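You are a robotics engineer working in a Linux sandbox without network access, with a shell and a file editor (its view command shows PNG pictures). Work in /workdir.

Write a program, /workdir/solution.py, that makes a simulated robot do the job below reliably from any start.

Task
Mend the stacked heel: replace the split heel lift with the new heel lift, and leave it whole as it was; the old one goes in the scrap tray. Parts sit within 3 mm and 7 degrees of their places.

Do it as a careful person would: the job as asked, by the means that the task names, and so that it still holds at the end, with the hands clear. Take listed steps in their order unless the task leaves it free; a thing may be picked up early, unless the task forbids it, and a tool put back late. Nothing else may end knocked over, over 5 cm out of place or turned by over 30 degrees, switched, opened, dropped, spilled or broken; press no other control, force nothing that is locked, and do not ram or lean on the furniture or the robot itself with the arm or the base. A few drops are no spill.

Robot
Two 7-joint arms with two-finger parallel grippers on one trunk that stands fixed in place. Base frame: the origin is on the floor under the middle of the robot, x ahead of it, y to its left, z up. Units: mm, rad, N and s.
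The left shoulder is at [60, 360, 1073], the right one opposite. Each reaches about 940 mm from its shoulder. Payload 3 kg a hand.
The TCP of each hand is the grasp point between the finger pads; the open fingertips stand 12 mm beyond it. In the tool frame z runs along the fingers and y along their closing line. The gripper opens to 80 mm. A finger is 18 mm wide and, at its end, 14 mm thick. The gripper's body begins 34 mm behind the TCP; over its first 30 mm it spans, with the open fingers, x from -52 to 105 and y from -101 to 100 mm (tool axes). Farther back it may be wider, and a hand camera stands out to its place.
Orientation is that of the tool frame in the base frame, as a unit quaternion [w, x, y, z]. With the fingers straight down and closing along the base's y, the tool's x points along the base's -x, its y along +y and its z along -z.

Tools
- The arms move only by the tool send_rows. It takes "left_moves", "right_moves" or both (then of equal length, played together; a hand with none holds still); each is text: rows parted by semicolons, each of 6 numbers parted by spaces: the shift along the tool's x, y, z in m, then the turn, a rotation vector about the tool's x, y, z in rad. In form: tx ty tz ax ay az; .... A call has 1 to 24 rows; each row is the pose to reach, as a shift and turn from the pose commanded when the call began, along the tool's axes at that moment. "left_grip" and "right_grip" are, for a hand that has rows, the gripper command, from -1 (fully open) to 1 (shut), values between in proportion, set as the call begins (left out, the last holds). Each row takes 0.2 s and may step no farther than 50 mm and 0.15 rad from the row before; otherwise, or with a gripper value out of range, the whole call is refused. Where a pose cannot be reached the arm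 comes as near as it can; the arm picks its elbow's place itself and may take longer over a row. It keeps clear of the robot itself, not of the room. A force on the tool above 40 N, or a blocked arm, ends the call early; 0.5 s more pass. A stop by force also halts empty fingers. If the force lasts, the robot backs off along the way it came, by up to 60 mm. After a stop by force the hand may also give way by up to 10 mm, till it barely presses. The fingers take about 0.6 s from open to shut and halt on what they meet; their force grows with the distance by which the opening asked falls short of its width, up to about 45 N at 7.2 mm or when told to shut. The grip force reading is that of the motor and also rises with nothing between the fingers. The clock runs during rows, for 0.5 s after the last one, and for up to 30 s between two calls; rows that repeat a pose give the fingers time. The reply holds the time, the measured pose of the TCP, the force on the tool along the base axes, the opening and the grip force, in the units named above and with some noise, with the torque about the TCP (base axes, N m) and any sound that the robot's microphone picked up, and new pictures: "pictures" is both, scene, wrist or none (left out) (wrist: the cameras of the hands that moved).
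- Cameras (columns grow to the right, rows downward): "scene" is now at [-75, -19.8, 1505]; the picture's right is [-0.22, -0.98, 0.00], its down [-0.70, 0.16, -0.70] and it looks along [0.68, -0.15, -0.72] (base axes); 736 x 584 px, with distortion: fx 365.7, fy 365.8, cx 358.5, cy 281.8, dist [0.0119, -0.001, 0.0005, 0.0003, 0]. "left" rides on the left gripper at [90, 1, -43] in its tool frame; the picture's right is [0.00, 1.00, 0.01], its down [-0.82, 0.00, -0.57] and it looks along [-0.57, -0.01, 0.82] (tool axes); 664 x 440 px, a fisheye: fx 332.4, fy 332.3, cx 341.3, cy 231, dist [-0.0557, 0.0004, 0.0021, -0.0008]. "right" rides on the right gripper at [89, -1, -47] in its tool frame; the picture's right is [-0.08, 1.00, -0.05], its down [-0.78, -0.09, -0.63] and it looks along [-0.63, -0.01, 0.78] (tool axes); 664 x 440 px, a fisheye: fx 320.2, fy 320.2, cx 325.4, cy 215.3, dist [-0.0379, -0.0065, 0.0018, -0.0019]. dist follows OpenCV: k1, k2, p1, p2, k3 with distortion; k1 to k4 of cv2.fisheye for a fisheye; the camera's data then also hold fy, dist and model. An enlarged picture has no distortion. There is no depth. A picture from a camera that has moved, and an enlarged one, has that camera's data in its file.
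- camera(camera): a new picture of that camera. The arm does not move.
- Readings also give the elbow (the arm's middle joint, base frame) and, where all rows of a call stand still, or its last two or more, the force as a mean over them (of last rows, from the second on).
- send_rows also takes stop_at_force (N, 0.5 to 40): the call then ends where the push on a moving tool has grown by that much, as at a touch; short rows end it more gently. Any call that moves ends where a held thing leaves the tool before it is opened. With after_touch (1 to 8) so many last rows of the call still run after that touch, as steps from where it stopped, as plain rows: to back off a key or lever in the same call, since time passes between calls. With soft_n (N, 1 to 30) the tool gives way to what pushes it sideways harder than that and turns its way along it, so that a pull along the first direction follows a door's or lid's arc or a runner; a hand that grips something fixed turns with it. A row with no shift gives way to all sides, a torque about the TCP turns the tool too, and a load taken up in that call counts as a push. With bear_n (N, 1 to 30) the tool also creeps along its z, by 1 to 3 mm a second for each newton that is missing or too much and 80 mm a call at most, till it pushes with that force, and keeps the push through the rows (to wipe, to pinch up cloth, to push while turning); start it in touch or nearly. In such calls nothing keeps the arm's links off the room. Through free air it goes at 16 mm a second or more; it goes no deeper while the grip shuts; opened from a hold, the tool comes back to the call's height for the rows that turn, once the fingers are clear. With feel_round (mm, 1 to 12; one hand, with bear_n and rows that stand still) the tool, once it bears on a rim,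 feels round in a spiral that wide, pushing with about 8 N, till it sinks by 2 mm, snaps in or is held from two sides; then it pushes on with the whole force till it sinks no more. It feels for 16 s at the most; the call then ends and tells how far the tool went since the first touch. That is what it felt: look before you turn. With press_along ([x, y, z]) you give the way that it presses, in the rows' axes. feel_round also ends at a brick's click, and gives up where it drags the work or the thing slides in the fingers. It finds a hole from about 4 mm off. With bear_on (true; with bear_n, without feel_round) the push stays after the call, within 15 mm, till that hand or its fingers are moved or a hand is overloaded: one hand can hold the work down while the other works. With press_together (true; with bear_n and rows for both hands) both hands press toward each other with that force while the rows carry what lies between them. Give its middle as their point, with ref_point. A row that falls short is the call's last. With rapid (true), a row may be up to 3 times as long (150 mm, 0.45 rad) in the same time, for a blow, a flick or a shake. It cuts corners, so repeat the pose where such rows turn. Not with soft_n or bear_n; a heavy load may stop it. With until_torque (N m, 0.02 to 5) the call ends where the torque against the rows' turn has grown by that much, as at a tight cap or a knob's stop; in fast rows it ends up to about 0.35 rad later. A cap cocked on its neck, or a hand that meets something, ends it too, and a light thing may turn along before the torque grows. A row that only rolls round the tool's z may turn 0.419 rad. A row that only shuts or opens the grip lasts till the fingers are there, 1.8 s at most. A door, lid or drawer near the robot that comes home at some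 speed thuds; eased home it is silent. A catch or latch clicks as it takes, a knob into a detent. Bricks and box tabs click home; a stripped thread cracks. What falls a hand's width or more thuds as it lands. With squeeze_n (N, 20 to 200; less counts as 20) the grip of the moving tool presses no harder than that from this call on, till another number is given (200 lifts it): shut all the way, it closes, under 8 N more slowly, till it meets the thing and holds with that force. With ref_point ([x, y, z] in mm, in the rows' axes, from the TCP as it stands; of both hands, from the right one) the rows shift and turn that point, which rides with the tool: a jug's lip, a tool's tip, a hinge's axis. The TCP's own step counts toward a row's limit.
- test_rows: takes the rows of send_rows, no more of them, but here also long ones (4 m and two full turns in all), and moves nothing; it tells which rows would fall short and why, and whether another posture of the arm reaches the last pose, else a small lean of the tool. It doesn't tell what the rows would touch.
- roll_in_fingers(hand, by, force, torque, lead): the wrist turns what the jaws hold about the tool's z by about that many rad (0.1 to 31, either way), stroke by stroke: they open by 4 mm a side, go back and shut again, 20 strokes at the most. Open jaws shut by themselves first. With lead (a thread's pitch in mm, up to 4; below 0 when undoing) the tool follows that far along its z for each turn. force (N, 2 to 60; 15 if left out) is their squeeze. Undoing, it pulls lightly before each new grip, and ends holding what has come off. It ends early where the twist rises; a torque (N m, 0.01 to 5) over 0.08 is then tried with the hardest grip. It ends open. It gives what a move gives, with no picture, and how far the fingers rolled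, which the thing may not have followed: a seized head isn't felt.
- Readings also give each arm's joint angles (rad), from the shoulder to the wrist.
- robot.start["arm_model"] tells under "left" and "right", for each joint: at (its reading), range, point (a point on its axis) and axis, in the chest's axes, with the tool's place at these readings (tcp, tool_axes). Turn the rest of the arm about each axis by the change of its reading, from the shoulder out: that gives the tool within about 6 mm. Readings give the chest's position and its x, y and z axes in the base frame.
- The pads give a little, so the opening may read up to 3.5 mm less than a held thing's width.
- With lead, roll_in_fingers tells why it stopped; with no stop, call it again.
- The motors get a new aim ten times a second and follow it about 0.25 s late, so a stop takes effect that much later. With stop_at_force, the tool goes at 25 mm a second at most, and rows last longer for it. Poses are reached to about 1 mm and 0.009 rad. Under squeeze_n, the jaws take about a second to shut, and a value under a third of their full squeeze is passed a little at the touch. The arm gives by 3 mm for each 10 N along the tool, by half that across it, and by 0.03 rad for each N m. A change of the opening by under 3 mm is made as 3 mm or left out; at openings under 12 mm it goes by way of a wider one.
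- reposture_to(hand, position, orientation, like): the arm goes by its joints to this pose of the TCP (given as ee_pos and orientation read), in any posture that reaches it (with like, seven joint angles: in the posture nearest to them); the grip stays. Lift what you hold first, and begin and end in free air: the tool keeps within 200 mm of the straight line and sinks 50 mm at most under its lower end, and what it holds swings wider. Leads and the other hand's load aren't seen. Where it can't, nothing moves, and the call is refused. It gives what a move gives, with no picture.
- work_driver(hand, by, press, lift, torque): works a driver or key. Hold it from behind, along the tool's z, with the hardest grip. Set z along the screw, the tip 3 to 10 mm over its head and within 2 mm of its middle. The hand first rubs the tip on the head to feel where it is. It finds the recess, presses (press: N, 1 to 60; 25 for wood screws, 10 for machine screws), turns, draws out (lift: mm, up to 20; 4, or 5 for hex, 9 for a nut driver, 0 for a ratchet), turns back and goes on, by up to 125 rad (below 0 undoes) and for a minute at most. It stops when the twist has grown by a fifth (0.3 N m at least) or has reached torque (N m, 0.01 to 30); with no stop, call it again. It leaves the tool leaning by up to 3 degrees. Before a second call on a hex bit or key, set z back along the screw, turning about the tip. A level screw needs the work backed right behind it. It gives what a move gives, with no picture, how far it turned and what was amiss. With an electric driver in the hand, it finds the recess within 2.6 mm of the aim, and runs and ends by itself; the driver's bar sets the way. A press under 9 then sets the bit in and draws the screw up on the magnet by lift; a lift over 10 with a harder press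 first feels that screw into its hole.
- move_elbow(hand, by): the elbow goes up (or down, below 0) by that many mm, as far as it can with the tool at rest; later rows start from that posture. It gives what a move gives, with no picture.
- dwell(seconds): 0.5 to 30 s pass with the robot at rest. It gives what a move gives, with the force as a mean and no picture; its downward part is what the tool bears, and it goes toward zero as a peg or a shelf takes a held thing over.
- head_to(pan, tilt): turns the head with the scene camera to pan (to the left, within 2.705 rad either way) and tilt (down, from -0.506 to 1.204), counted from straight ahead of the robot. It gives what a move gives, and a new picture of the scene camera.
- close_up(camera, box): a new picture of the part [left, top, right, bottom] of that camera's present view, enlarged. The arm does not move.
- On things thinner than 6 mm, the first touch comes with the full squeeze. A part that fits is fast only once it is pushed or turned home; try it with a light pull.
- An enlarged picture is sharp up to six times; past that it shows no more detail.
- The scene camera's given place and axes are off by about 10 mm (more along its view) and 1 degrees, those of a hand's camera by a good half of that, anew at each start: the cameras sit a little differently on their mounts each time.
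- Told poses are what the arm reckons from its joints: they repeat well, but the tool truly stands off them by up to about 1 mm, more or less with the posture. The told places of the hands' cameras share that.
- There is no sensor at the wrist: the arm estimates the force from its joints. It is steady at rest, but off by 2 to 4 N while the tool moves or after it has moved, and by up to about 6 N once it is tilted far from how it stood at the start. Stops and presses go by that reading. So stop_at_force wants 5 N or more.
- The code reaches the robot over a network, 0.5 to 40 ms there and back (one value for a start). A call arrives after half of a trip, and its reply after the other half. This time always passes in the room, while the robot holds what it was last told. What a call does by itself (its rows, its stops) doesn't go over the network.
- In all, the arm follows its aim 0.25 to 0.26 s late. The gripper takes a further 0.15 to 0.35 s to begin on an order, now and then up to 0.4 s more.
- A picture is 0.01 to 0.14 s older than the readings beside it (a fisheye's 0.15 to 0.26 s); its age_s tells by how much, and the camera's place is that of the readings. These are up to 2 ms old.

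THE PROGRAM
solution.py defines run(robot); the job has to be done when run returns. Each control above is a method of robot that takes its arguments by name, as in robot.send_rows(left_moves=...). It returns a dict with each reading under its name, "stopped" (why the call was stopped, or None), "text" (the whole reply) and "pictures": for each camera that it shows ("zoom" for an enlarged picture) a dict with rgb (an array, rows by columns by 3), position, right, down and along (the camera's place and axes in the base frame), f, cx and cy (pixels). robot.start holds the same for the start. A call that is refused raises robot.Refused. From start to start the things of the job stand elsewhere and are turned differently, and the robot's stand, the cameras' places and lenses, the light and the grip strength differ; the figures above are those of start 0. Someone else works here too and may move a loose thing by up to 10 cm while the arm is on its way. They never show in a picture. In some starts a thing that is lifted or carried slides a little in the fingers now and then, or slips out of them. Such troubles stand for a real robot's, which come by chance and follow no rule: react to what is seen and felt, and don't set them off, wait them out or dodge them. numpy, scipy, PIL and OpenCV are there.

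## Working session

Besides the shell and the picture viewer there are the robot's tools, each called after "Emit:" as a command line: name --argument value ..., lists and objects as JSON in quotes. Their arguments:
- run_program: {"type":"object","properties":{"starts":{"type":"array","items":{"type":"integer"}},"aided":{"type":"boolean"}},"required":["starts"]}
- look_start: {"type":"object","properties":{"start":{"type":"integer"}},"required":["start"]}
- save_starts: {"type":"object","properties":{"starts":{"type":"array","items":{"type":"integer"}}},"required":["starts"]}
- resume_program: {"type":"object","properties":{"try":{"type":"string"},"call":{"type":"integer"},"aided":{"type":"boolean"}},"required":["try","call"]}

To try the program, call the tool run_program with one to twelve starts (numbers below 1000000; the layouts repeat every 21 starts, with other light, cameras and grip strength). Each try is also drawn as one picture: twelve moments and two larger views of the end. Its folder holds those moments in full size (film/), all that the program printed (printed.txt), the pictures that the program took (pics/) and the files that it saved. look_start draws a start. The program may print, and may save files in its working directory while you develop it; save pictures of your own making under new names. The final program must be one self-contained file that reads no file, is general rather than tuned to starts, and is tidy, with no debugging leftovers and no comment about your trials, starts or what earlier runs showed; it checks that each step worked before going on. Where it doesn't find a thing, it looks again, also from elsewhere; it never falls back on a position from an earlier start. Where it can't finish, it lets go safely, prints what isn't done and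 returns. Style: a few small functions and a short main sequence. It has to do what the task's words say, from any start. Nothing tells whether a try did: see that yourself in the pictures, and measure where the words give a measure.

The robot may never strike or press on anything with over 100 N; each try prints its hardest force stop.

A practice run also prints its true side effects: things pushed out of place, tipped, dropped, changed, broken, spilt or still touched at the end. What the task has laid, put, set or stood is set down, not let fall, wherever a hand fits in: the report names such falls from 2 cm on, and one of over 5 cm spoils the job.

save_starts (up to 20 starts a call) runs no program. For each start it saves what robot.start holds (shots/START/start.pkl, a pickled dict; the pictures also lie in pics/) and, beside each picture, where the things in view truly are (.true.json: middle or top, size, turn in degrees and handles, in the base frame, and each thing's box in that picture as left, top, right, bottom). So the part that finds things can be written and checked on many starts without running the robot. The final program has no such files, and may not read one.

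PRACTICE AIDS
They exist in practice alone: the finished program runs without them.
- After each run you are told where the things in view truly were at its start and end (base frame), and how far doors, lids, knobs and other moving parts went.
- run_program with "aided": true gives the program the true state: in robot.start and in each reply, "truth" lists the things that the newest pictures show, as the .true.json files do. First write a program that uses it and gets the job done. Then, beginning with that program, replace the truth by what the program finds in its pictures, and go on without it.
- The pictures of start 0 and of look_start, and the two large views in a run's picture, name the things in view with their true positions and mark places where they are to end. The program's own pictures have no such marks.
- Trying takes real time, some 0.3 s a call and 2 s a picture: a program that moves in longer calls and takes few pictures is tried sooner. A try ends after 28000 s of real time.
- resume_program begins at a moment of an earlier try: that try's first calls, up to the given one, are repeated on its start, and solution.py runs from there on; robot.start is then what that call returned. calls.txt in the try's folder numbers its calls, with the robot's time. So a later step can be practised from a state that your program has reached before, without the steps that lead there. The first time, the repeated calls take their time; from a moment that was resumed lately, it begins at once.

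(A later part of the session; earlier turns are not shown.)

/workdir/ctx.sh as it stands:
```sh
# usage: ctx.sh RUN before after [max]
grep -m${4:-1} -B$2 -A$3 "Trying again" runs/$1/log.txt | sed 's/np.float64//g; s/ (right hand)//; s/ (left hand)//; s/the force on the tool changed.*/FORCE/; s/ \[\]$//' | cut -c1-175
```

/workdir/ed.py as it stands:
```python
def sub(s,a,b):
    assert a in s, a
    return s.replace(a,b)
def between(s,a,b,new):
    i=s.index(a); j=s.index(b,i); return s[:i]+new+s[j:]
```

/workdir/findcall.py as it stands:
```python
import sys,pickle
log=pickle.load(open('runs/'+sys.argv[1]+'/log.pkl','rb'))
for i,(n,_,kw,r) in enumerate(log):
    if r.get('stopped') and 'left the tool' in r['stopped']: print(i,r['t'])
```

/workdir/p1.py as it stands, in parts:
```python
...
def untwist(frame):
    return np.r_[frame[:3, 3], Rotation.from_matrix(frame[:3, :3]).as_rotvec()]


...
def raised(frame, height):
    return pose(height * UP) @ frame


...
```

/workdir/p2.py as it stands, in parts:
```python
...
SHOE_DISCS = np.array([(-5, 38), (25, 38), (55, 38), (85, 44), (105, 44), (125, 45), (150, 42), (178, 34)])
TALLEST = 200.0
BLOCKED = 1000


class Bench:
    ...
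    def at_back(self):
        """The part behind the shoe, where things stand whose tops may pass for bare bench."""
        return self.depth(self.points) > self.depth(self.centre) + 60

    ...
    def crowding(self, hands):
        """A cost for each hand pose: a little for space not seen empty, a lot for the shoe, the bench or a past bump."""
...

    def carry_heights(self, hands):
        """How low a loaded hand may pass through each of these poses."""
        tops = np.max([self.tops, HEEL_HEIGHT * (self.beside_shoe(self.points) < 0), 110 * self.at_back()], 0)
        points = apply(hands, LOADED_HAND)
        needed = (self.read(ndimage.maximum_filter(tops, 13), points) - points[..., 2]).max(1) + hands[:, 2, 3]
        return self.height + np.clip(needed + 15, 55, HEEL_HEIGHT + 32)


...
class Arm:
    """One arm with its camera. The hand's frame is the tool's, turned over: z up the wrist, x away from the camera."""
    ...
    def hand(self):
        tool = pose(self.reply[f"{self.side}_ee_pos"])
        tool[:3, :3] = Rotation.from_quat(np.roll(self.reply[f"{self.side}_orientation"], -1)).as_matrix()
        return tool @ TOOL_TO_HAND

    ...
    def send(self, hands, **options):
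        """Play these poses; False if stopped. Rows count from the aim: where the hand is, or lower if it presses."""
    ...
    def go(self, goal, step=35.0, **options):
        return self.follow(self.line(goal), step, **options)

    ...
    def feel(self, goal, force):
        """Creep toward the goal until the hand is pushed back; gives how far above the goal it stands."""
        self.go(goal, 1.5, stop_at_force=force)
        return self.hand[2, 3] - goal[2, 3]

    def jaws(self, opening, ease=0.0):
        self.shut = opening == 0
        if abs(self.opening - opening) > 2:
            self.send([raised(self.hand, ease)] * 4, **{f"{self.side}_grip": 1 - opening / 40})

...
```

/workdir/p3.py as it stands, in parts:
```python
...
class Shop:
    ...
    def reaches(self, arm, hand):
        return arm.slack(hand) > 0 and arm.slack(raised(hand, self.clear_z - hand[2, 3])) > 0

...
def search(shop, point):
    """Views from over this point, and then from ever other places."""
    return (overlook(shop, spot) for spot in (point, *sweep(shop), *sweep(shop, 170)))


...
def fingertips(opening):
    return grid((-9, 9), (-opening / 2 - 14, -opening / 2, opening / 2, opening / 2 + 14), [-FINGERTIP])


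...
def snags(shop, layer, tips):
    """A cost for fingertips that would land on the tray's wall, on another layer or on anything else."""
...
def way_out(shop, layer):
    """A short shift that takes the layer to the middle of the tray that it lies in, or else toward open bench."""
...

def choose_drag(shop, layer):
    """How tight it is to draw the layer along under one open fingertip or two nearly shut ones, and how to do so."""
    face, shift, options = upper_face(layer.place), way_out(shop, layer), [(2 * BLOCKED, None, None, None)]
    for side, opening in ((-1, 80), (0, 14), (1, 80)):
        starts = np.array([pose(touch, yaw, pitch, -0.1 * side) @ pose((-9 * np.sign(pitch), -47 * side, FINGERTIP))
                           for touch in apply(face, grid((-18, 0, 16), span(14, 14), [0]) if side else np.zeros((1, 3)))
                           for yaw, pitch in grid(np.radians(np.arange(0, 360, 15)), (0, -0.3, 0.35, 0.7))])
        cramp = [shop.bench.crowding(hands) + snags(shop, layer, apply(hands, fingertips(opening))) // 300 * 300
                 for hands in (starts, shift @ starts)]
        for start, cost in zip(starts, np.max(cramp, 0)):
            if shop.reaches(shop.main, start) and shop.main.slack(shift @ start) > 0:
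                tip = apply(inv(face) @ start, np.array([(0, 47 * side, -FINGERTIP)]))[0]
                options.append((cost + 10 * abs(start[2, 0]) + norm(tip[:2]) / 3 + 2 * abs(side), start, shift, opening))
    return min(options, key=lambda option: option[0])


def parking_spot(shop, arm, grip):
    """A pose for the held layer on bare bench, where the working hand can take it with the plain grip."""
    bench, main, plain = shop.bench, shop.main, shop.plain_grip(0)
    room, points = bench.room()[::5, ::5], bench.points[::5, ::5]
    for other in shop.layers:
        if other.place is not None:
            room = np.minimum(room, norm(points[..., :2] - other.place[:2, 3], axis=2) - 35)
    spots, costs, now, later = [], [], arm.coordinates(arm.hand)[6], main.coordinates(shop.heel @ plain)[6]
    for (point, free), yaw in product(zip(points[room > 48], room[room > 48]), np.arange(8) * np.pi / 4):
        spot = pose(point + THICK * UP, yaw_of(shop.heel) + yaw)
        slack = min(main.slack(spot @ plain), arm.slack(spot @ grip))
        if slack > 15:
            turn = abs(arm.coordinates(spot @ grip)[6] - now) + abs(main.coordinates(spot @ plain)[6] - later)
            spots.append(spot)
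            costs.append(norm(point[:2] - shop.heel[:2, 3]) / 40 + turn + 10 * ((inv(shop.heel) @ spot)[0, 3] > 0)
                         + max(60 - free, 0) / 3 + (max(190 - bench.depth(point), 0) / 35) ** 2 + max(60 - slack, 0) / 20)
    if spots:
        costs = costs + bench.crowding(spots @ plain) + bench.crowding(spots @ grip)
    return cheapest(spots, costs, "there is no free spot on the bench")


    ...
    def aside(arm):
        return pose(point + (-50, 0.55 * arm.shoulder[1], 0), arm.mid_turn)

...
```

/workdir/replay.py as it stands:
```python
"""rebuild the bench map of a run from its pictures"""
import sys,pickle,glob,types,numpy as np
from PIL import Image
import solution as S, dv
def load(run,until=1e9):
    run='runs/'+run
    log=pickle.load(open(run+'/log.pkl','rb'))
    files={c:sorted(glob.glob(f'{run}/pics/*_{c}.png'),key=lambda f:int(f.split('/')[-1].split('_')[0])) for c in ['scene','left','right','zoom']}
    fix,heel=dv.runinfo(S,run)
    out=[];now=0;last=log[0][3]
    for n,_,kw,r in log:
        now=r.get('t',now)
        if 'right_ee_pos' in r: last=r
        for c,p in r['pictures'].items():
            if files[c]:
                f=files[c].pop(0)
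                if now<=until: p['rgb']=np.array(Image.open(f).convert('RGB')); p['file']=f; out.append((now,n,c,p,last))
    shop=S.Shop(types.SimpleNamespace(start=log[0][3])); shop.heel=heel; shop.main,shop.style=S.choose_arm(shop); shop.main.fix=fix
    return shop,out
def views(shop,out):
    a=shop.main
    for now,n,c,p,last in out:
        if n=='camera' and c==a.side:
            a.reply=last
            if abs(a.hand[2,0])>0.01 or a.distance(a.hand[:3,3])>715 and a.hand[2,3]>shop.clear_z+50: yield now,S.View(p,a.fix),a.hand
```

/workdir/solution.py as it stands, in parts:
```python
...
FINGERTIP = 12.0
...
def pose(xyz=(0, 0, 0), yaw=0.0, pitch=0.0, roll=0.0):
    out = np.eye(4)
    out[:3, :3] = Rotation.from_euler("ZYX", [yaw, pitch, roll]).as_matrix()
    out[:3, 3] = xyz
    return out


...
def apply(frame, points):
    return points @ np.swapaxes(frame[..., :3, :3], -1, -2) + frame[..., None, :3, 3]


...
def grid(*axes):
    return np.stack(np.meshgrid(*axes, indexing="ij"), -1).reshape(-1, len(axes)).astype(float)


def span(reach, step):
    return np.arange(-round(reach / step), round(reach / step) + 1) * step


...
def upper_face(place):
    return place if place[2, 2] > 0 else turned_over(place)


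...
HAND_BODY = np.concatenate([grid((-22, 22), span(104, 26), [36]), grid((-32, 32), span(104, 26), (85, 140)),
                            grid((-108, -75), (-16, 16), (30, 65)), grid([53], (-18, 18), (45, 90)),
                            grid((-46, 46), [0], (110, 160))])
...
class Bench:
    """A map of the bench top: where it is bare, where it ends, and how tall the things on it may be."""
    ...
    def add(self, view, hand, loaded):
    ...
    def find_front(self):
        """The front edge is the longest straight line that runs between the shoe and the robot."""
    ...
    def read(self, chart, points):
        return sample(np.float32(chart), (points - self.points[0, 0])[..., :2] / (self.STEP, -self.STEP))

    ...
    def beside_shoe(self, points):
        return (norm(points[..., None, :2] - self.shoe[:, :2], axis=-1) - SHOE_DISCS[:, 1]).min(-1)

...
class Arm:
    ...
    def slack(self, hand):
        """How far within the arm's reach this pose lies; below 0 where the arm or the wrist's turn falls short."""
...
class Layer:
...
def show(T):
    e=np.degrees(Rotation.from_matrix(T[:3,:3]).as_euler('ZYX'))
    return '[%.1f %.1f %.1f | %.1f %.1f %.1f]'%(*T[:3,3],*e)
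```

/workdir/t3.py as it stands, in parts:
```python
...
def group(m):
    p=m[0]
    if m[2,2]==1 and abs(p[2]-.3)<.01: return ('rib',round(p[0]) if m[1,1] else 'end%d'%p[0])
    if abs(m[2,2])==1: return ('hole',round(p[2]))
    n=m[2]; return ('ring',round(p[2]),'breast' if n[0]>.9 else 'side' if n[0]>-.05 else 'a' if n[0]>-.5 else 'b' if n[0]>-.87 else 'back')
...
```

View /workdir/v/a.png

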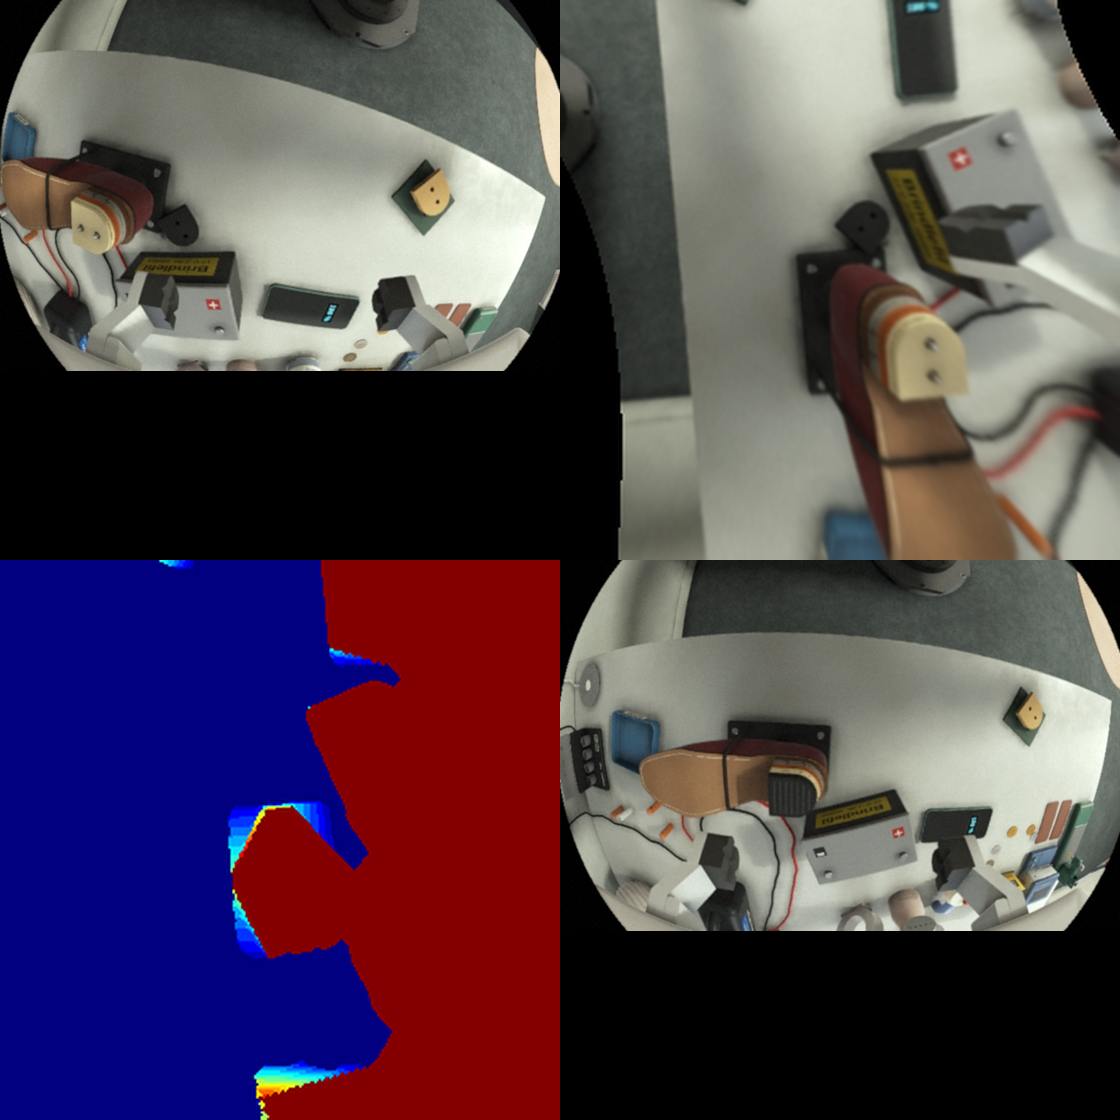

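```bash
cd /workdir && cat > t19.py <<'E'
from replay import *
from solution import *
import time
shop,out=load('031_start1004',146); b=shop.bench=S.Bench(shop.heel)
for now,v,h in views(shop,out): b.add(v,h,False)
b.find_front()
l=Layer('t',4,pose((799.6,-238.5,726.0),*np.radians([-134.6,-8.1,-170.7])))
face=upper_face(l.place)
tall=(b.tops>100)&(b.beside_shoe(b.points)>25)
sdf=(ndimage.distance_transform_edt(~tall)-ndimage.distance_transform_edt(tall))*b.STEP
BODY=np.concatenate([grid((-22,0,22),span(104,8),[36]),grid((-32,0,32),span(104,8),(85,140)),HAND_BODY[-12:]])
res=[]
for side,op in ((-1,80),(0,14),(1,80)):
    P=[(t,y,p) for t in apply(face,np.array([(r*np.cos(a),r*np.sin(a),0) for r,a in [(0,0)]+[(18,a) for a in np.arange(8)*np.pi/4]])) for y,p in grid(np.radians(np.arange(0,360,7.5)),(0,-0.3,0.35,0.7,0.85,0.95))]
    H=np.array([pose(t,y,p,-0.1*side)@pose((-9*np.sign(p),-47*side,FINGERTIP)) for t,y,p in P])
    pts=apply(H,BODY); z=pts[...,2]-b.height
    g1=np.maximum(b.read(sdf,pts),z-105).min(1); g2=np.maximum(b.beside_shoe(pts),z-155).min(1); g3=z.min(1)
    for h,a,c,d,p in zip(H,g1,g2,g3,P):
        if d>3: res.append((min(a,c),a,c,d,side,[round(x.slack(h)) for x in shop.arms],show(h)))
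res.sort(key=lambda r:-r[0])
for r in res[:14]: print(np.round(r[:4]),*r[4:])
E
python3 t19.py; tail -12 runs/031_start1004/log.txt | sed 's/np.float64//g; s/ (right hand)//; s/the force on the tool changed.*/FORCE/; s/ \[\]$//; s/^# right//' | cut -c1-165
```

```text
[ 6.  7.  6. 15.] 1 [82, -68] [797.0 -193.1 752.5 | 150.0 54.4 -5.7]
[ 6.  6. 13. 10.] 0 [94, -77] [782.6 -221.9 747.2 | 150.0 54.4 0.0]
[ 3.  3.  9. 13.] 0 [103, -79] [777.5 -234.5 749.8 | 150.0 54.4 0.0]
[ 3. 14.  3. 10.] 0 [101, -76] [782.3 -222.5 747.2 | 157.5 54.4 0.0]
[ 3. 14.  3. 13.] 0 [109, -78] [777.2 -235.0 749.8 | 157.5 54.4 0.0]
[ 3.  3. 10. 12.] 1 [73, -66] [802.1 -180.6 749.9 | 150.0 54.4 -5.7]
[ 2.  4.  2. 12.] 1 [82, -60] [796.3 -178.9 749.9 | 157.5 54.4 -5.7]
[ 1.  4.  1. 22.] 1 [80, -69] [798.5 -194.0 753.3 | 150.0 48.7 -5.7]
[ 1.  1.  5. 19.] 1 [71, -67] [803.6 -181.5 750.6 | 150.0 48.7 -5.7]
[-0. -0.  8. 18.] 0 [92, -77] [783.8 -222.7 747.6 | 150.0 48.7 0.0]
[-1.  2. -1. 11.] 1 [69, -67] [808.9 -173.5 748.9 | 157.5 54.4 -5.7]
[-1. -1. 14. 15.] 1 [70, -75] [802.6 -195.5 752.5 | 142.5 54.4 -5.7]
[-2.  7. -2. 15.] 1 [91, -63] [791.2 -191.5 752.5 | 157.5 54.4 -5.7]
[-2.  9. -2. 18.] 0 [98, -77] [783.6 -223.0 747.6 | 157.5 48.7 0.0]
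# again rubber tip 0.7 [799.5 -238.4 726.0 | -134.7 -8.2 -170.7] -0.02 -0.03
# grip 404.8 right [0.5 0.4 -16.5 | 90.0 -34.4 180.0]
# drag 157.2 ('[737.3 -217.6 754.5 | 60.0 20.1 5.7]', '[-60.6 35.0 0.0 | 0.0 0.0 0.0]', 80)
 454.1 [737.3 -217.6 934.8 | 60.0 20.1 5.7] -> [736.8 -218.0 935.4 | 60.0 19.9 5.5] [0.7, 0.1, 2.7] 79.9 0.1 
 461.6 [737.3 -217.6 766.5 | 60.0 20.1 5.7] -> [737.2 -217.9 767.5 | 59.3 19.7 4.9] [-1.7, 0.4, 6.7] 79.9 0.2 
 463.1 [737.3 -217.6 746.5 | 60.0 20.1 5.7] -> [737.7 -217.4 765.0 | 58.9 19.2 4.3] [0.4, 0.3, 3.0] 79.9 0.0 stopped in row 4: FORCE
 467.4 [677.1 -182.4 762.5 | 58.9 19.2 4.3] -> [677.1 -182.2 763.4 | 59.0 19.3 4.3] [-0.8, -0.5, 1.3] 79.9 0.1 
 469.5 [677.1 -182.2 934.8 | 59.0 19.3 4.3] -> [677.2 -182.2 934.4 | 59.0 19.3 4.3] [0.3, 0.4, 2.2] 79.9 0.0 
Trying again: the rubber tip had to be drawn into the open first
The heel is not mended: could not park the rubber tip
 471.1 [677.2 -182.2 1023.0 | 59.0 19.3 4.3] -> [677.4 -182.8 1023.0 | 59.0 19.3 4.3] [2.8, 0.0, 0.7] 79.9 0.1 
 486.5 [422.9 -432.2 1103.0 | -11.3 0.0 0.0] -> [422.9 -431.5 1103.7 | -11.3 -0.1 0.2] [1.1, -0.5, 1.5] 79.9 0.0 
```

```bash
cd /workdir && cat > e3.py <<'E'
from ed import *
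s=open('p3.py').read()
s=between(s,'def choose_drag(','def parking_spot','''def choose_drag(shop, layer):
    """How tight it is to draw the layer along under one open fingertip or two nearly shut ones, and how to do so."""
    face, shift, options = upper_face(layer.place), way_out(shop, layer), [(2 * BLOCKED, None, None, None)]
    for (side, opening), spot in product(((-1, 80), (0, 14), (1, 80)), grid(span(1, 1), span(1, 1), [0])):
        touch = apply(face, 17 * spot[None] / max(norm(spot), 1))[0]
        starts = np.array([pose(touch, yaw, pitch, -0.1 * side) @ pose((-9 * np.sign(pitch), -47 * side, FINGERTIP))
                           for yaw, pitch in grid(np.radians(np.arange(0, 360, 7.5)), (0, -0.3, 0.35, 0.7, 0.95))])
        cramp = [shop.bench.crowding(hands) + 4 * shop.bench.intrusion(hands)
                 + snags(shop, layer, apply(hands, fingertips(opening))) // 300 * 300 for hands in (starts, shift @ starts)]
        for start, cost in zip(starts, np.max(cramp, 0)):
            if shop.reaches(shop.main, start) and shop.main.slack(shift @ start) > 0:
                options.append((cost + 10 * abs(start[2, 0]) + 6 * spot.any() + 2 * abs(side), start, shift, opening))
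    return min(options, key=lambda option: option[0])


''')
open('p3.py','w').write(s)
s=open('p2.py').read()
s=sub(s,'''    def carry_heights(''','''    def intrusion(self, hands):
        """How deep each hand pose reaches into things that no view has seen past, the shoe aside."""
        solid = ndimage.binary_dilation((self.tops == TALLEST) & (self.beside_shoe(self.points) > 25), iterations=4)
        points = apply(hands, HAND_BODY)
        depths = self.read(ndimage.distance_transform_edt(solid) * self.STEP, points)
        return (depths * (points[..., 2] < self.height + CLUTTER)).max(-1)

    def carry_heights(''')
s=sub(s,'110 * self.at_back()','CLUTTER * self.at_back()')
s=sub(s,'TALLEST = 200.0\n','TALLEST = 200.0\nCLUTTER = 110.0\n')
open('p2.py','w').write(s)
E
python3 e3.py; sh build.sh; cat > t20.py <<'E'
from replay import *
from solution import *
import time
shop,out=load('031_start1004',146); b=shop.bench=S.Bench(shop.heel)
for now,v,h in views(shop,out): b.add(v,h,False)
b.find_front(); shop.tray=pose((802,-638,745))
l=Layer('t',4,pose((799.6,-238.5,726.0),*np.radians([-134.6,-8.1,-170.7]))); shop.layers=[l]
t=time.time(); c,s,sh,o=choose_drag(shop,l); print(c,show(s),show(sh),o,time.time()-t)
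E
python3 t20.py; python3 findcall.py 031_start1004; sh ctx.sh 031_start1005 3 2 3 | grep -v fits
```

```text
36.513573950017935 [783.3 -222.6 747.4 | 150.0 54.4 0.0] [-49.5 49.5 0.0 | 0.0 0.0 0.0] 14 7.9632649421691895
51 133.5
# right 131.3 [673.4 -341.2 888.7 | -95.5 0.0 0.0] -> [673.4 -340.7 888.9 | -95.5 0.1 -0.1] [-0.4, 0.0, 0.5] 58.0 0.0 
# right 133.4 [673.4 -340.7 888.9 | -95.5 0.1 -0.1] -> [673.5 -341.0 889.1 | -95.5 -0.3 -0.1] [-0.2, 0.0, 0.3] 46.2 36.9 
# right 134.9 [673.5 -341.0 906.4 | -95.5 -0.3 -0.1] -> [673.3 -340.7 906.6 | -95.4 -0.3 0.2] [-0.2, -0.2, -1.0] 36.3 0.0 stopped in row 6: the held thing left the tool; the c
Trying again: the right hand did not arrive (stopped in row 6: the held thing left the tool; the commanded pose is now the measured one)
# right 137.1 [673.3 -340.7 906.6 | -95.4 -0.3 0.2] -> [673.3 -340.8 906.7 | -95.4 -0.3 0.2] [0.0, -0.3, -0.9] 80.0 0.1 
# right 138.4 [673.3 -340.8 945.0 | -95.4 -0.3 0.2] -> [673.2 -340.6 945.2 | -95.4 -0.2 0.1] [1.6, 0.3, 0.2] 80.0 0.1 
--
# right 147.9 [673.7 -341.4 888.5 | -95.6 0.0 0.0] -> [673.8 -341.1 888.5 | -95.4 0.2 0.2] [1.4, 0.5, -1.0] 58.0 0.0 
# right 149.6 [673.8 -341.1 888.5 | -95.4 0.2 0.2] -> [673.4 -341.0 888.5 | -95.4 0.2 -0.0] [-2.2, 0.8, -0.2] 46.4 36.9 
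# right 151.1 [673.4 -341.0 906.0 | -95.4 0.2 -0.0] -> [674.8 -340.9 907.5 | -95.4 0.4 0.2] [-0.3, 0.8, 0.0] 26.4 0.1 stopped in row 6: the held thing left the tool; the comma
Trying again: the right hand did not arrive (stopped in row 6: the held thing left the tool; the commanded pose is now the measured one)
# right 153.2 [674.8 -340.9 907.5 | -95.4 0.4 0.2] -> [674.8 -340.9 907.6 | -95.5 0.4 0.2] [-0.1, 0.5, -0.3] 80.0 0.0 
# right 154.5 [674.8 -340.9 945.0 | -95.5 0.4 0.2] -> [674.9 -340.7 944.8 | -95.5 0.4 0.2] [0.3, 1.4, -1.1] 80.0 0.0 
--
# carry [187, 187, 187, 187, 187, 187, 179, 179, 179]
# right 170.7 [648.1 -203.9 909.1 | -95.7 -0.1 -0.1] -> [648.3 -203.9 908.3 | -95.8 -0.1 -0.1] [-0.1, 0.6, -0.5] 45.2 32.7 
# right 173.6 [648.1 -203.9 778.4 | -95.7 -0.1 -0.1] -> [647.1 -204.0 845.9 | -95.8 -0.1 -0.1] [0.1, 2.2, -0.3] 4.8 0.2 stopped in row 7: the held thing left the tool; the com
Trying again: the right hand did not arrive (stopped in row 7: the held thing left the tool; the commanded pose is now the measured one)
# right 175.6 [647.1 -204.0 845.9 | -95.8 -0.1 -0.1] -> [647.1 -203.9 845.9 | -95.8 -0.1 -0.1] [-0.6, 1.5, -0.5] 80.0 0.1  ['heard: thud, thud']
# right 177.7 [647.1 -203.9 945.0 | -95.8 -0.1 -0.1] -> [647.3 -203.8 944.7 | -95.8 -0.1 -0.1] [-0.8, 0.4, -0.9] 80.0 0.0 
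```

```bash
cd /workdir && cat > pulls.py <<'E'
import glob,re,sys
for f in sorted(glob.glob('runs/%s*/log.txt'%sys.argv[1])):
    L=[l for l in open(f) if l.startswith(('# right','# left','# in hand'))]
    out=[];n=0
    for i,l in enumerate(L):
        if l.startswith('# in hand'):
            out.append('| '+re.search(r'\[[^\]]*\]',l).group(0)); break
        m=re.search(r'\] ([\d.]+) ([\d.]+) ',l[l.index('->')+30:])
        w,fo=float(m.group(1)),float(m.group(2))
        if 'left the tool' in l: out.append('SLIP'+('+pop' if 'pop' in l[l.rindex('['):] else ''))
        elif 40<w<50 and fo>10: out.append('%.1f/%.0f%s'%(w,fo,'pop' if 'heard: pop' in l else ''))
    print(f[5:-8],' '.join(out)[:200])
E
python3 pulls.py '0[23][189]'
```

```text
021_start21 46.0/29 46.0/29pop 46.0/29 46.0/29 | [2.8 1.3 3.5 | -0.1 -0.1 -0.6]
021_start22 46.0/44 46.0/44pop 46.0/44 46.0/44 | [2.7 0.7 3.7 | -0.1 0.5 -0.6]
021_start23 46.4/39 SLIP 46.4/38 44.5/31pop 44.5/31 44.5/31 | [2.9 -0.2 8.0 | -0.1 0.1 -0.5]
021_start27 
021_start29 46.5/40 46.5/40pop 46.5/40 46.5/40 | [2.3 0.7 2.6 | -0.0 -0.1 -0.3]
021_start30 
021_start31 46.3/33 46.3/33pop 46.3/33 46.2/33 | [2.8 0.2 3.1 | -0.4 -0.0 0.1]
021_start32 46.1/32 46.1/32pop 46.1/32 46.1/32 | [2.5 0.7 4.0 | 0.1 -0.5 -0.2]
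021_start33 46.1/36 46.1/36pop 46.1/36 46.1/36 | [2.8 0.1 4.0 | -0.1 0.0 -0.1]
021_start34 46.1/33 46.1/33pop 46.1/33 46.1/33 | [3.0 -0.2 3.6 | 0.1 0.3 -0.1]
021_start37 46.4/43 46.4/43pop 46.4/43 46.4/43 | [2.6 0.2 3.6 | -0.1 0.0 -0.2]
021_start40 46.4/29 46.4/30pop 46.4/30 46.4/30 | [2.7 0.3 2.9 | -0.1 0.1 0.1]
028_start22 46.2/44 46.2/44pop 46.2/44 46.2/44 | [2.0 0.6 3.1 | -0.1 -0.2 -0.7]
028_start27 46.1/42 46.1/42pop 46.1/42 46.1/42 | [2.8 0.2 3.8 | -0.3 -0.1 -0.0]
028_start30 46.3/37 46.3/37pop 46.3/37 46.3/37 | [2.2 0.1 3.5 | 0.2 0.1 0.1]
028_start49 46.2/44 46.2/44pop 46.2/44 46.2/44 | [2.6 0.2 3.1 | -0.3 0.4 -0.4]
028_start60 46.2/37 SLIP 46.5/38 44.3/37pop 44.3/37 44.3/37 | [2.5 -0.3 9.0 | 0.2 0.4 -0.3]
028_start69 46.4/29 46.4/30pop 46.4/30 46.4/30 | [2.8 0.3 2.8 | 0.2 -0.2 0.3]
029_start114 46.6/34 SLIP 46.2/34 44.5/28pop 44.5/29 44.5/28 | [2.4 -0.3 8.6 | 0.1 0.8 -0.2]
029_start175 
029_start261 46.2/44 46.2/44pop 46.2/43 46.2/44 | [2.4 -0.5 3.5 | 0.3 -0.1 -0.2]
029_start49 46.2/44 46.2/44pop 46.2/44 46.2/44 | [2.6 -0.2 3.6 | 0.1 0.2 0.2]
029_start50 46.4/40 46.4/40pop 46.4/40 46.4/40 | [2.1 -0.0 2.8 | -0.1 0.5 -0.3]
029_start93 46.5/30 46.5/30pop SLIP
031_start1001 46.2/37 46.2/37pop 46.2/37 46.2/37 | [2.8 0.1 2.5 | -0.0 0.1 0.1]
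031_start1002 46.1/42 46.1/42pop 46.1/42 46.1/42 | [2.7 0.3 4.0 | -0.1 -0.3 -0.2]
031_start1003 46.3/38 46.3/38pop 46.3/38 46.3/38 | [2.7 0.9 3.4 | -0.0 -0.1 -0.2]
031_start1004 46.4/31 46.4/31pop SLIP
031_start1005 46.2/37 SLIP 46.4/37 SLIP 46.4/36 45.2/33pop 45.2/33 SLIP
031_start1006 46.2/36 46.2/36pop 46.2/36 46.2/36 | [2.4 -0.5 2.8 | 0.1 -0.1 -0.0]
031_start1007 46.2/36 46.2/36pop 46.2/36 46.2/36 | [2.8 0.8 3.1 | 0.0 -0.4 0.0]
031_start1008 46.3/45 46.3/45pop 46.3/45 46.3/45 | [2.6 -0.5 3.0 | -0.1 0.4 0.3]
031_start1009 46.4/35 46.4/35pop 46.4/34 46.4/35 | [2.9 -0.5 3.1 | 0.0 -0.2 0.2]
031_start1010 46.4/31 46.4/31pop 46.4/30 46.4/31 | [2.7 0.6 3.1 | -0.2 0.6 -0.4]
031_start114 46.2/34 SLIP 46.4/34 SLIP 46.4/34 SLIP 46.6/34 SLIP 46.2/34 SLIP 46.4/34 SLIP 46.2/34 44.4/33pop 44.4/34 44.4/33 | [2.1 0.0 8.7 | -0.1 0.1 -0.3]
031_start175 46.2/44 46.2/44pop 46.2/44 46.2/44 | [3.2 0.0 3.4 | -0.1 0.1 -0.2]
```

```bash
cd /workdir; python3 findcall.py 031_start114 | head -2; cat > x_pull.py <<'E'
def run(robot):
    st=dict(robot.dwell(seconds=0.5)); st['arm_model']={s:{'point':[[60,y,0]]} for s,y in (('left',360),('right',-360))}
    st['pictures']={c:robot.camera(camera=c)['pictures'][c] for c in (SIDE,)}
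    robot.start=st
    a=Arm(robot,SIDE); a.shut=True
    body(a)
def rd(a,h0,tag=''):
    r=a.reply; s=a.side
    print(tag,'dz %.1f'%(a.hand[2,3]-h0[2,3]),r[s+'_force'],r[s+'_moment'],a.opening,r[s+'_grip_force'],(r['stopped'] or '')[18:50],[l for l in r['text'].split('\n') if 'heard' in l])
E
cat > mkx.sh <<'E'
(cat p1.py p2.py | grep -v 'print("#'; cat x_pull.py $1) > solution.py
E
cat > xb.py <<'E'
SIDE='left'
def body(a):
    h0=a.hand; rd(a,h0)
    for k in range(14):
        a.reply=a.robot.send_rows(left_moves='0 0 -0.00075 0 0 0;0 0 -0.0015 0 0 0;0 0 -0.0015 0 0 0;0 0 -0.0015 0 0 0'); rd(a,h0,k)
E
sh mkx.sh xb.py
```

```text
48 118.9
60 135.2
```

Emit:
resume_program --try "031_start114" --call 47

```text
start 114: the program ran to its end; ended at 137 s after 16 calls; force stops 0; side effects: heel tip is still touched; picture: runs/032_start114/film.png
truly, at the start (base frame, mm): heel lift middle [312.0, 702.0, 828.0], turned -1.0 degrees; heel lift middle [314.0, 702.0, 848.0], turned -1.0 degrees; heel lift middle [315.0, 702.0, 858.0], turned -1.0 degrees; rubber heel tip middle [316.0, 702.0, 868.0], turned -1.0 degrees; split heel lift middle [313.0, 702.0, 838.0], turned -1.0 degrees; heel scrap top [551.0, 696.0, 722.0], turned -7.0 degrees
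truly, at the end (base frame, mm): heel lift middle [312.0, 702.0, 828.0], turned -1.0 degrees; new heel lift middle [-5.0, 638.0, 737.0], turned -25.0 degrees; heel lift middle [314.0, 702.0, 848.0], turned -1.0 degrees; heel lift middle [315.0, 702.0, 858.0], turned -1.0 degrees; rubber heel tip middle [316.0, 702.0, 884.0], turned -1.0 degrees; split heel lift middle [313.0, 702.0, 838.0], turned -1.0 degrees; heel scrap top [551.0, 696.0, 722.0], turned -7.0 degrees; scooter battery middle [230.0, 825.0, 770.0], turned -20.0 degrees; red lead middle [420.0, 900.0, 722.0]; scrap tray middle [551.0, 696.0, 731.0], turned -7.0 degrees; black lead middle [424.0, 936.0, 722.0]; rechargeable cell middle [593.0, 833.0, 743.0], turned -23.0 degrees; steamer filler cap middle [154.0, 1009.0, 890.0], turned -51.0 degrees; cordless clothes steamer middle [135.0, 994.0, 806.0], turned -51.0 degrees; battery charger switch middle [455.0, 1040.0, 830.0], slid to 0.0 (shut 0.0, open 14.0); lift rest middle [-6.0, 638.0, 725.0], turned -25.0 degrees
truly, parts that move: battery charger switch slides from 0 (shut) to 14 (open) mm: 0 at the start, 0 to 0 on the way, 0 at the end; punch lever turns from 0 (shut) to 35 (open) degrees: -0 at the start, -0 to -0 on the way, -0 at the end; label printer print button slides from 0 (shut) to 3 (open) mm: -0 at the start, -0 to -0 on the way, -0 at the end; label printer power button slides from 0 (shut) to 3 (open) mm: -0 at the start, -0 to -0 on the way, -0 at the end; cell charger lid turns from 0 (shut) to 105 (open) degrees: 102.5 at the start, 102.5 to 102.5 on the way, 102.5 at the end
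 dz 0.0 [0.4, 0.9, -0.1] [0.0, 0.12, 0.32] 46.2 34.3  []
0 dz 0.0 [0.6, 1.1, -3.1] [-0.02, 0.11, 0.33] 46.2 33.8  []
1 dz 0.0 [1.2, 1.2, -9.4] [-0.01, 0.1, 0.34] 46.2 33.3  []
2 dz 0.0 [1.0, 1.0, -12.8] [-0.01, 0.08, 0.33] 46.2 34.3  []
3 dz 1.1 [0.7, 0.7, -15.7] [-0.02, 0.1, 0.26] 46.1 32.9  []
4 dz 2.5 [0.6, 0.4, -15.5] [0.03, 0.13, 0.21] 45.6 31.6  []
5 dz 3.5 [0.7, 0.4, -15.9] [0.01, 0.12, 0.2] 45.4 30.8  []
6 dz 10.9 [0.1, 0.2, 0.3] [-0.06, -0.03, 0.14] 44.4 27.8  ['heard: pop']
7 dz 11.4 [0.3, 0.8, -0.6] [-0.09, -0.02, 0.05] 44.4 27.4  []
8 dz 12.9 [0.1, 0.7, -1.0] [-0.1, -0.05, 0.01] 44.4 28.3  []
9 dz 14.3 [0.4, 1.2, -1.1] [-0.1, -0.02, -0.01] 44.4 27.7  []
10 dz 16.1 [0.2, 1.1, -1.1] [-0.14, -0.01, -0.01] 44.4 27.8  []
11 dz 17.5 [0.0, 1.1, -1.1] [-0.11, -0.07, -0.06] 44.4 27.8  []
12 dz 18.8 [0.2, 1.0, -0.7] [-0.12, -0.08, 0.0] 44.4 28.3  []
13 dz 20.9 [-0.2, 1.9, -1.4] [-0.21, -0.04, 0.06] 44.4 27.8  []
```

```bash
cd /workdir && cat > xb.py <<'E'
SIDE='left'
def step(a,v,n=3):
    row=' '.join('%.5f'%x for x in v); half=' '.join('%.5f'%(x/2) for x in v)
    a.reply=a.robot.send_rows(**{SIDE+'_moves':';'.join([half]+[row]*n)})
def body(a):
    h0=a.hand; rd(a,h0)
    step(a,(0,0,-.003,0,0,0)); rd(a,h0,'pre')
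    for name,ax,amp in (('roll',3,.02),('pitch',4,.02),('twist',5,.03)):
        for s in (1,1,1,-1,-1,-1,-1,-1,-1,1,1,1):
            v=np.zeros(6); v[ax]=s*amp; step(a,v); rd(a,h0,name+' %.3f'%untwist(inv(h0)@a.hand)[ax])
            if 'pop' in a.reply['text']: return
E
sh mkx.sh xb.py
```

```text
(no output)
```

Emit:
resume_program --try "031_start114" --call 47

```text
start 114: the program ran to its end; ended at 167 s after 39 calls; force stops 0; side effects: heel tip is still touched; picture: runs/033_start114/film.png
truly, at the start (base frame, mm): heel lift middle [312.0, 702.0, 828.0], turned -1.0 degrees; heel lift middle [314.0, 702.0, 848.0], turned -1.0 degrees; heel lift middle [315.0, 702.0, 858.0], turned -1.0 degrees; rubber heel tip middle [316.0, 702.0, 868.0], turned -1.0 degrees; split heel lift middle [313.0, 702.0, 838.0], turned -1.0 degrees; heel scrap top [551.0, 696.0, 722.0], turned -7.0 degrees
truly, at the end (base frame, mm): heel lift middle [312.0, 702.0, 828.0], turned -1.0 degrees; new heel lift middle [-5.0, 638.0, 737.0], turned -25.0 degrees; heel lift middle [314.0, 702.0, 848.0], turned -1.0 degrees; heel lift middle [315.0, 702.0, 858.0], turned -1.0 degrees; rubber heel tip middle [316.0, 702.0, 868.0], turned -1.0 degrees; split heel lift middle [313.0, 702.0, 838.0], turned -1.0 degrees; heel scrap top [551.0, 696.0, 722.0], turned -7.0 degrees; scooter battery middle [230.0, 825.0, 770.0], turned -20.0 degrees; red lead middle [420.0, 900.0, 722.0]; scrap tray middle [551.0, 696.0, 731.0], turned -7.0 degrees; black lead middle [424.0, 936.0, 722.0]; rechargeable cell middle [593.0, 833.0, 743.0], turned -23.0 degrees; steamer filler cap middle [154.0, 1009.0, 890.0], turned -51.0 degrees; cordless clothes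 steamer middle [135.0, 994.0, 806.0], turned -51.0 degrees; lift rest middle [-6.0, 638.0, 725.0], turned -25.0 degrees; battery charger switch middle [455.0, 1040.0, 830.0], slid to 0.0 (shut 0.0, open 14.0)
truly, parts that move: battery charger switch slides from 0 (shut) to 14 (open) mm: 0 at the start, 0 to 0 on the way, 0 at the end
.6, -8.9] [0.19, 0.16, 0.21] 46.2 33.1  []
roll -0.028 dz 0.7 [-2.7, 0.9, -5.2] [0.17, 0.19, 0.24] 46.1 33.5  []
roll -0.044 dz 1.1 [-3.2, 1.5, -5.1] [0.15, 0.12, 0.25] 46.1 33.5  []
roll -0.038 dz 1.2 [-3.0, 2.2, -6.0] [-0.1, 0.15, 0.2] 46.1 33.4  []
roll -0.026 dz 1.2 [-4.4, 1.5, -3.3] [-0.18, 0.03, 0.22] 45.9 32.6  []
roll -0.006 dz 1.7 [-0.9, 0.3, -2.3] [-0.18, -0.05, 0.18] 45.7 32.0  []
roll 0.016 dz 2.5 [0.1, 0.9, -2.8] [-0.14, 0.01, 0.14] 45.6 31.5  []
roll 0.028 dz 2.8 [-2.8, -1.4, 0.7] [-0.37, 0.11, 0.14] 45.6 31.7  []
roll 0.050 dz 3.1 [-1.2, 0.3, 1.1] [-0.53, 0.22, 0.17] 45.6 31.7  []
roll 0.046 dz 3.1 [-1.7, -1.9, 1.0] [-0.07, 0.24, 0.17] 45.6 31.9  []
roll 0.030 dz 3.5 [-2.7, -3.0, 1.0] [0.09, 0.16, 0.13] 45.4 31.0  []
roll 0.016 dz 3.8 [-1.7, -1.1, 2.8] [0.21, 0.16, 0.17] 45.2 30.6  []
pitch 0.018 dz 3.9 [-1.4, 0.9, 1.5] [-0.12, 0.05, 0.21] 45.2 30.9  []
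pitch 0.038 dz 3.9 [-1.6, 1.4, 0.1] [0.0, 0.02, 0.19] 45.2 30.9  []
pitch 0.056 dz 3.8 [-0.7, 0.6, 2.3] [-0.08, 0.01, 0.15] 45.2 30.6  []
pitch 0.044 dz 3.9 [-1.2, 0.6, 2.7] [-0.14, 0.05, 0.18] 45.2 30.3  []
pitch 0.024 dz 3.9 [-1.2, 0.1, 3.5] [0.06, 0.02, 0.19] 45.2 30.8  []
pitch 0.002 dz 4.1 [-1.3, -0.3, 3.4] [0.19, -0.01, 0.35] 45.2 31.1  []
pitch -0.020 dz 4.1 [-1.9, -0.1, 4.3] [0.17, -0.03, 0.34] 45.2 31.1  []
pitch -0.032 dz 4.1 [-5.6, -1.2, 4.9] [0.01, 0.06, 0.25] 45.2 30.7  []
pitch -0.058 dz 4.1 [-3.9, 0.4, 5.3] [-0.12, 0.09, 0.32] 45.2 30.8  []
pitch -0.042 dz 4.1 [-5.1, -0.1, 4.6] [0.02, 0.04, 0.29] 45.2 31.0  []
pitch -0.022 dz 4.1 [-0.6, 1.0, 3.3] [0.01, 0.04, 0.38] 45.2 30.6  []
pitch -0.004 dz 3.9 [-0.5, 0.8, 3.6] [0.1, 0.08, 0.37] 45.2 30.4  []
twist -0.012 dz 4.0 [-0.8, 1.0, 3.7] [-0.11, 0.08, 0.73] 45.2 30.2  []
twist -0.036 dz 4.1 [0.0, 1.4, 3.8] [-0.07, 0.17, 0.75] 45.4 31.1  []
twist -0.058 dz 4.1 [-1.8, 1.8, 3.5] [0.05, -0.03, 0.92] 45.6 31.1  []
twist -0.058 dz 4.1 [-0.9, 1.0, 3.3] [0.06, -0.03, 0.18] 45.6 31.4  []
twist -0.040 dz 4.1 [-2.1, 1.4, 4.1] [-0.03, -0.05, -0.19] 45.4 31.4  []
twist -0.014 dz 4.2 [-0.5, 1.4, 3.6] [-0.03, 0.02, -0.3] 45.2 30.8  []
twist 0.010 dz 4.2 [-0.9, 1.2, 5.6] [-0.12, 0.05, -0.41] 45.2 30.3  []
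twist 0.040 dz 4.4 [-1.2, 2.3, 6.0] [-0.22, 0.18, -0.6] 45.1 30.3  []
twist 0.062 dz 4.8 [-2.6, 0.6, 6.6] [0.06, 0.28, -0.76] 44.9 29.4  []
twist 0.060 dz 4.8 [-1.0, 1.3, 5.6] [-0.13, 0.22, 0.02] 44.9 29.1  []
twist 0.038 dz 4.8 [-0.2, -0.2, 5.9] [0.01, 0.18, 0.32] 44.7 28.8  []
twist 0.012 dz 4.9 [0.7, -0.1, 5.6] [0.01, 0.18, 0.54] 44.5 28.0  []
```

```bash
cd /workdir && cat > xb.py <<'E'
SIDE='left'
def step(a,v,n=3):
    row=' '.join('%.5f'%x for x in v); half=' '.join('%.5f'%(x/2) for x in v)
    a.reply=a.robot.send_rows(**{SIDE+'_moves':';'.join([half]+[row]*n)})
def pull(a,h,name,n=7):
    a.jaws(66); a.aim=a.hand; a.go(raised(a.hand,2),3,stop_at_force=0.5); a.aim=a.hand
    a.go(raised(a.hand,40),10); a.go(raised(h,45),10); a.go(h,4); a.go(h,4); a.jaws(0); h0=a.hand; f0=a.reply[SIDE+'_force'][2]
    out=[]
    for k in range(n):
        step(a,(0,0,-.0015,0,0,0)); r=a.reply
        out.append('%.1f:%.1f/%.0f'%(a.hand[2,3]-h0[2,3],f0-r[SIDE+'_force'][2],r[SIDE+'_grip_force']))
        if 'pop' in r['text']: out.append('POP'); break
    print(name,' '.join(out))
    if 'pop' in r['text']:
        a.jaws(66); a.go(raised(a.hand,50),10); a.jaws(14); a.feel(raised(TOP,0),8); a.feel(raised(a.hand,-20),30); print('snap' in a.reply['text']); a.go(raised(a.hand,20),10)
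def body(a):
    global TOP
    TOP=a.hand
    pull(a,raised(TOP,-10),'cream')
    pull(a,TOP@pose((-2,0,0),-np.pi/2),'cross')
    pull(a,TOP@pose((-3,0,-10),-np.pi/2),'crosscream')
    pull(a,TOP@pose((0,0,0),0,0,0.13),'rolled')
    pull(a,TOP@pose((8,0,0)),'front')
E
sh mkx.sh xb.py
```

```text
(no output)
```

Emit:
resume_program --try "031_start114" --call 47

```text
start 114: the program ran to its end; ended at 234 s after 72 calls; force stops 1, the hardest at 40 N; side effects: none; picture: runs/034_start114/film.png
truly, at the start (base frame, mm): heel lift middle [312.0, 702.0, 828.0], turned -1.0 degrees; heel lift middle [314.0, 702.0, 848.0], turned -1.0 degrees; heel lift middle [315.0, 702.0, 858.0], turned -1.0 degrees; rubber heel tip middle [316.0, 702.0, 868.0], turned -1.0 degrees; split heel lift middle [313.0, 702.0, 838.0], turned -1.0 degrees; heel scrap top [551.0, 696.0, 722.0], turned -7.0 degrees
truly, at the end (base frame, mm): heel lift middle [312.0, 702.0, 828.0], turned -1.0 degrees; new heel lift middle [-5.0, 638.0, 737.0], turned -25.0 degrees; heel lift middle [314.0, 702.0, 848.0], turned -1.0 degrees; heel lift middle [315.0, 702.0, 858.0], turned -1.0 degrees; rubber heel tip middle [350.0, 699.0, 852.0], turned -1.0 degrees; split heel lift middle [313.0, 702.0, 838.0], turned -1.0 degrees; heel scrap top [551.0, 696.0, 722.0], turned -7.0 degrees; scooter battery middle [230.0, 825.0, 770.0], turned -20.0 degrees; red lead middle [420.0, 900.0, 722.0]; scrap tray middle [551.0, 696.0, 731.0], turned -7.0 degrees; black lead middle [424.0, 936.0, 722.0]; rechargeable cell middle [593.0, 833.0, 743.0], turned -23.0 degrees; steamer filler cap middle [154.0, 1009.0, 890.0], turned -51.0 degrees; cordless clothes steamer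 middle [135.0, 994.0, 806.0], turned -51.0 degrees; battery charger switch middle [455.0, 1040.0, 830.0], slid to 0.0 (shut 0.0, open 14.0); rechargeable cell middle [661.0, 755.0, 743.0], turned 30.0 degrees
truly, parts that move: battery charger switch slides from 0 (shut) to 14 (open) mm: 0 at the start, 0 to 0 on the way, 0 at the end
cream 0.5:3.7/34 0.5:7.1/34 0.5:13.5/34 1.7:15.2/33 3.6:14.3/32 4.7:15.9/31 5.8:15.6/30
cross 0.8:0.8/34 2.6:1.3/34 3.6:2.0/34 5.7:2.2/34 7.7:2.5/34 8.3:2.7/34 10.4:2.9/35
crosscream 0.1:2.5/34 0.3:7.5/34 1.3:9.0/34 2.7:9.6/34 3.5:9.9/34 5.4:9.9/34 7.9:8.8/33
rolled 0.0:4.6/34 0.1:7.1/34 0.1:11.8/34 0.4:13.7/34 5.1:-3.2/1 3.4:0.3/0 5.4:0.3/0
front 0.0:5.1/34 0.1:8.6/34 0.1:14.8/34 0.1:18.0/34 0.1:24.2/34 0.1:27.7/34 0.1:33.4/34
```

```bash
cd /workdir && cat > xb.py <<'E'
SIDE='left'
def step(a,v,n=3):
    row=' '.join('%.5f'%x for x in v); half=' '.join('%.5f'%(x/2) for x in v)
    a.reply=a.robot.send_rows(**{SIDE+'_moves':';'.join([half]+[row]*n)})
def regrip(a,h):
    a.aim=a.hand
    if a.loaded: a.feel(raised(a.hand,-60),6)
    a.jaws(66); a.go(raised(TOP,40),10); a.jaws(14); a.feel(TOP,8); a.feel(raised(a.hand,-20),30); print('  snap' if 'snap' in a.reply['text'] else '  -',end=' '); a.go(raised(TOP,40),10); a.jaws(66)
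    a.go(raised(h,45),10); a.go(h,4); a.go(h,4); a.jaws(0)
def jerk(a,d,rows):
    w=a.opening; a.aim=a.hand; h=a.hand
    a.send([raised(h,d*(k+1)/rows) for k in range(rows)]+[raised(h,d)])
    print('jerk',d,rows,w,'->',a.opening,a.reply[SIDE+'_grip_force'],'POP' if 'pop' in a.reply['text'] else '',bool(a.reply['stopped']))
def body(a):
    global TOP
    TOP=a.hand
    for d,rows in ((16,1),(16,1),(16,1),(30,1),(30,1),(16,16),(16,16)):
        jerk(a,d,rows); regrip(a,TOP)
E
sh mkx.sh xb.py
```

```text
(no output)
```

Emit:
resume_program --try "031_start114" --call 47

```text
start 114: the program ran to its end; ended at 319 s after 99 calls; force stops 0; side effects: heel tip is still touched; picture: runs/035_start114/film.png
truly, at the start (base frame, mm): heel lift middle [312.0, 702.0, 828.0], turned -1.0 degrees; heel lift middle [314.0, 702.0, 848.0], turned -1.0 degrees; heel lift middle [315.0, 702.0, 858.0], turned -1.0 degrees; rubber heel tip middle [316.0, 702.0, 868.0], turned -1.0 degrees; split heel lift middle [313.0, 702.0, 838.0], turned -1.0 degrees; heel scrap top [551.0, 696.0, 722.0], turned -7.0 degrees
truly, at the end (base frame, mm): heel lift middle [312.0, 702.0, 828.0], turned -1.0 degrees; new heel lift middle [-5.0, 638.0, 737.0], turned -25.0 degrees; heel lift middle [314.0, 702.0, 848.0], turned -1.0 degrees; heel lift middle [315.0, 702.0, 858.0], turned -1.0 degrees; rubber heel tip middle [316.0, 702.0, 868.0], turned -1.0 degrees; split heel lift middle [313.0, 702.0, 838.0], turned -1.0 degrees; heel scrap top [551.0, 696.0, 722.0], turned -7.0 degrees; scooter battery middle [230.0, 825.0, 770.0], turned -20.0 degrees; red lead middle [420.0, 900.0, 722.0]; scrap tray middle [551.0, 696.0, 731.0], turned -7.0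 degrees; black lead middle [424.0, 936.0, 722.0]; rechargeable cell middle [593.0, 833.0, 743.0], turned -23.0 degrees; steamer filler cap middle [154.0, 1009.0, 890.0], turned -51.0 degrees; cordless clothes steamer middle [135.0, 994.0, 806.0], turned -51.0 degrees; lift rest middle [-6.0, 638.0, 725.0], turned -25.0 degrees; battery charger switch middle [455.0, 1040.0, 830.0], slid to 0.0 (shut 0.0, open 14.0)
truly, parts that move: battery charger switch slides from 0 (shut) to 14 (open) mm: 0 at the start, 0 to 0 on the way, 0 at the end
jerk 16 1 46.2 -> 45.6 31.9 POP False
  snap jerk 16 1 46.2 -> 44.4 33.7 POP False
  snap jerk 16 1 46.1 -> 17.5 0.2  True
  - jerk 30 1 46.4 -> 44.7 34.0 POP False
  snap jerk 30 1 46.2 -> 45.6 31.5 POP False
  snap jerk 16 16 46.2 -> 44.9 29.9 POP False
  snap jerk 16 16 46.2 -> 44.9 29.2 POP False
  snap
```

```bash
cd /workdir && python3 - <<'E'
s=open('xb.py').read()
s=s[:s.index('def body')]+'''
def slow(a,name,d,n):
    out=[]; h0=a.hand
    for k in range(n):
        step(a,(0,0,d,0,0,0)); r=a.reply
        out.append('%.1f:%.0f/%.1f/%.0f'%(a.hand[2,3]-TOP[2,3],-r[SIDE+'_force'][2],a.opening,r[SIDE+'_grip_force']))
        if 'pop' in r['text']: out.append('POP'); break
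        if r['stopped'] or r[SIDE+'_force'][2]>32: break
    print(name,' '.join(out))
def body(a):
    global TOP
    TOP=a.hand
    regrip(a,raised(TOP,6.5))
    slow(a,'down',.003,12)
    slow(a,'up',-.003,14)
    regrip(a,TOP@pose((-2,0,0),-np.pi/2))
    slow(a,'cross',-.0015,9)
'''
open('xb.py','w').write(s)
E
sh mkx.sh xb.py
```

```text
(no output)
```

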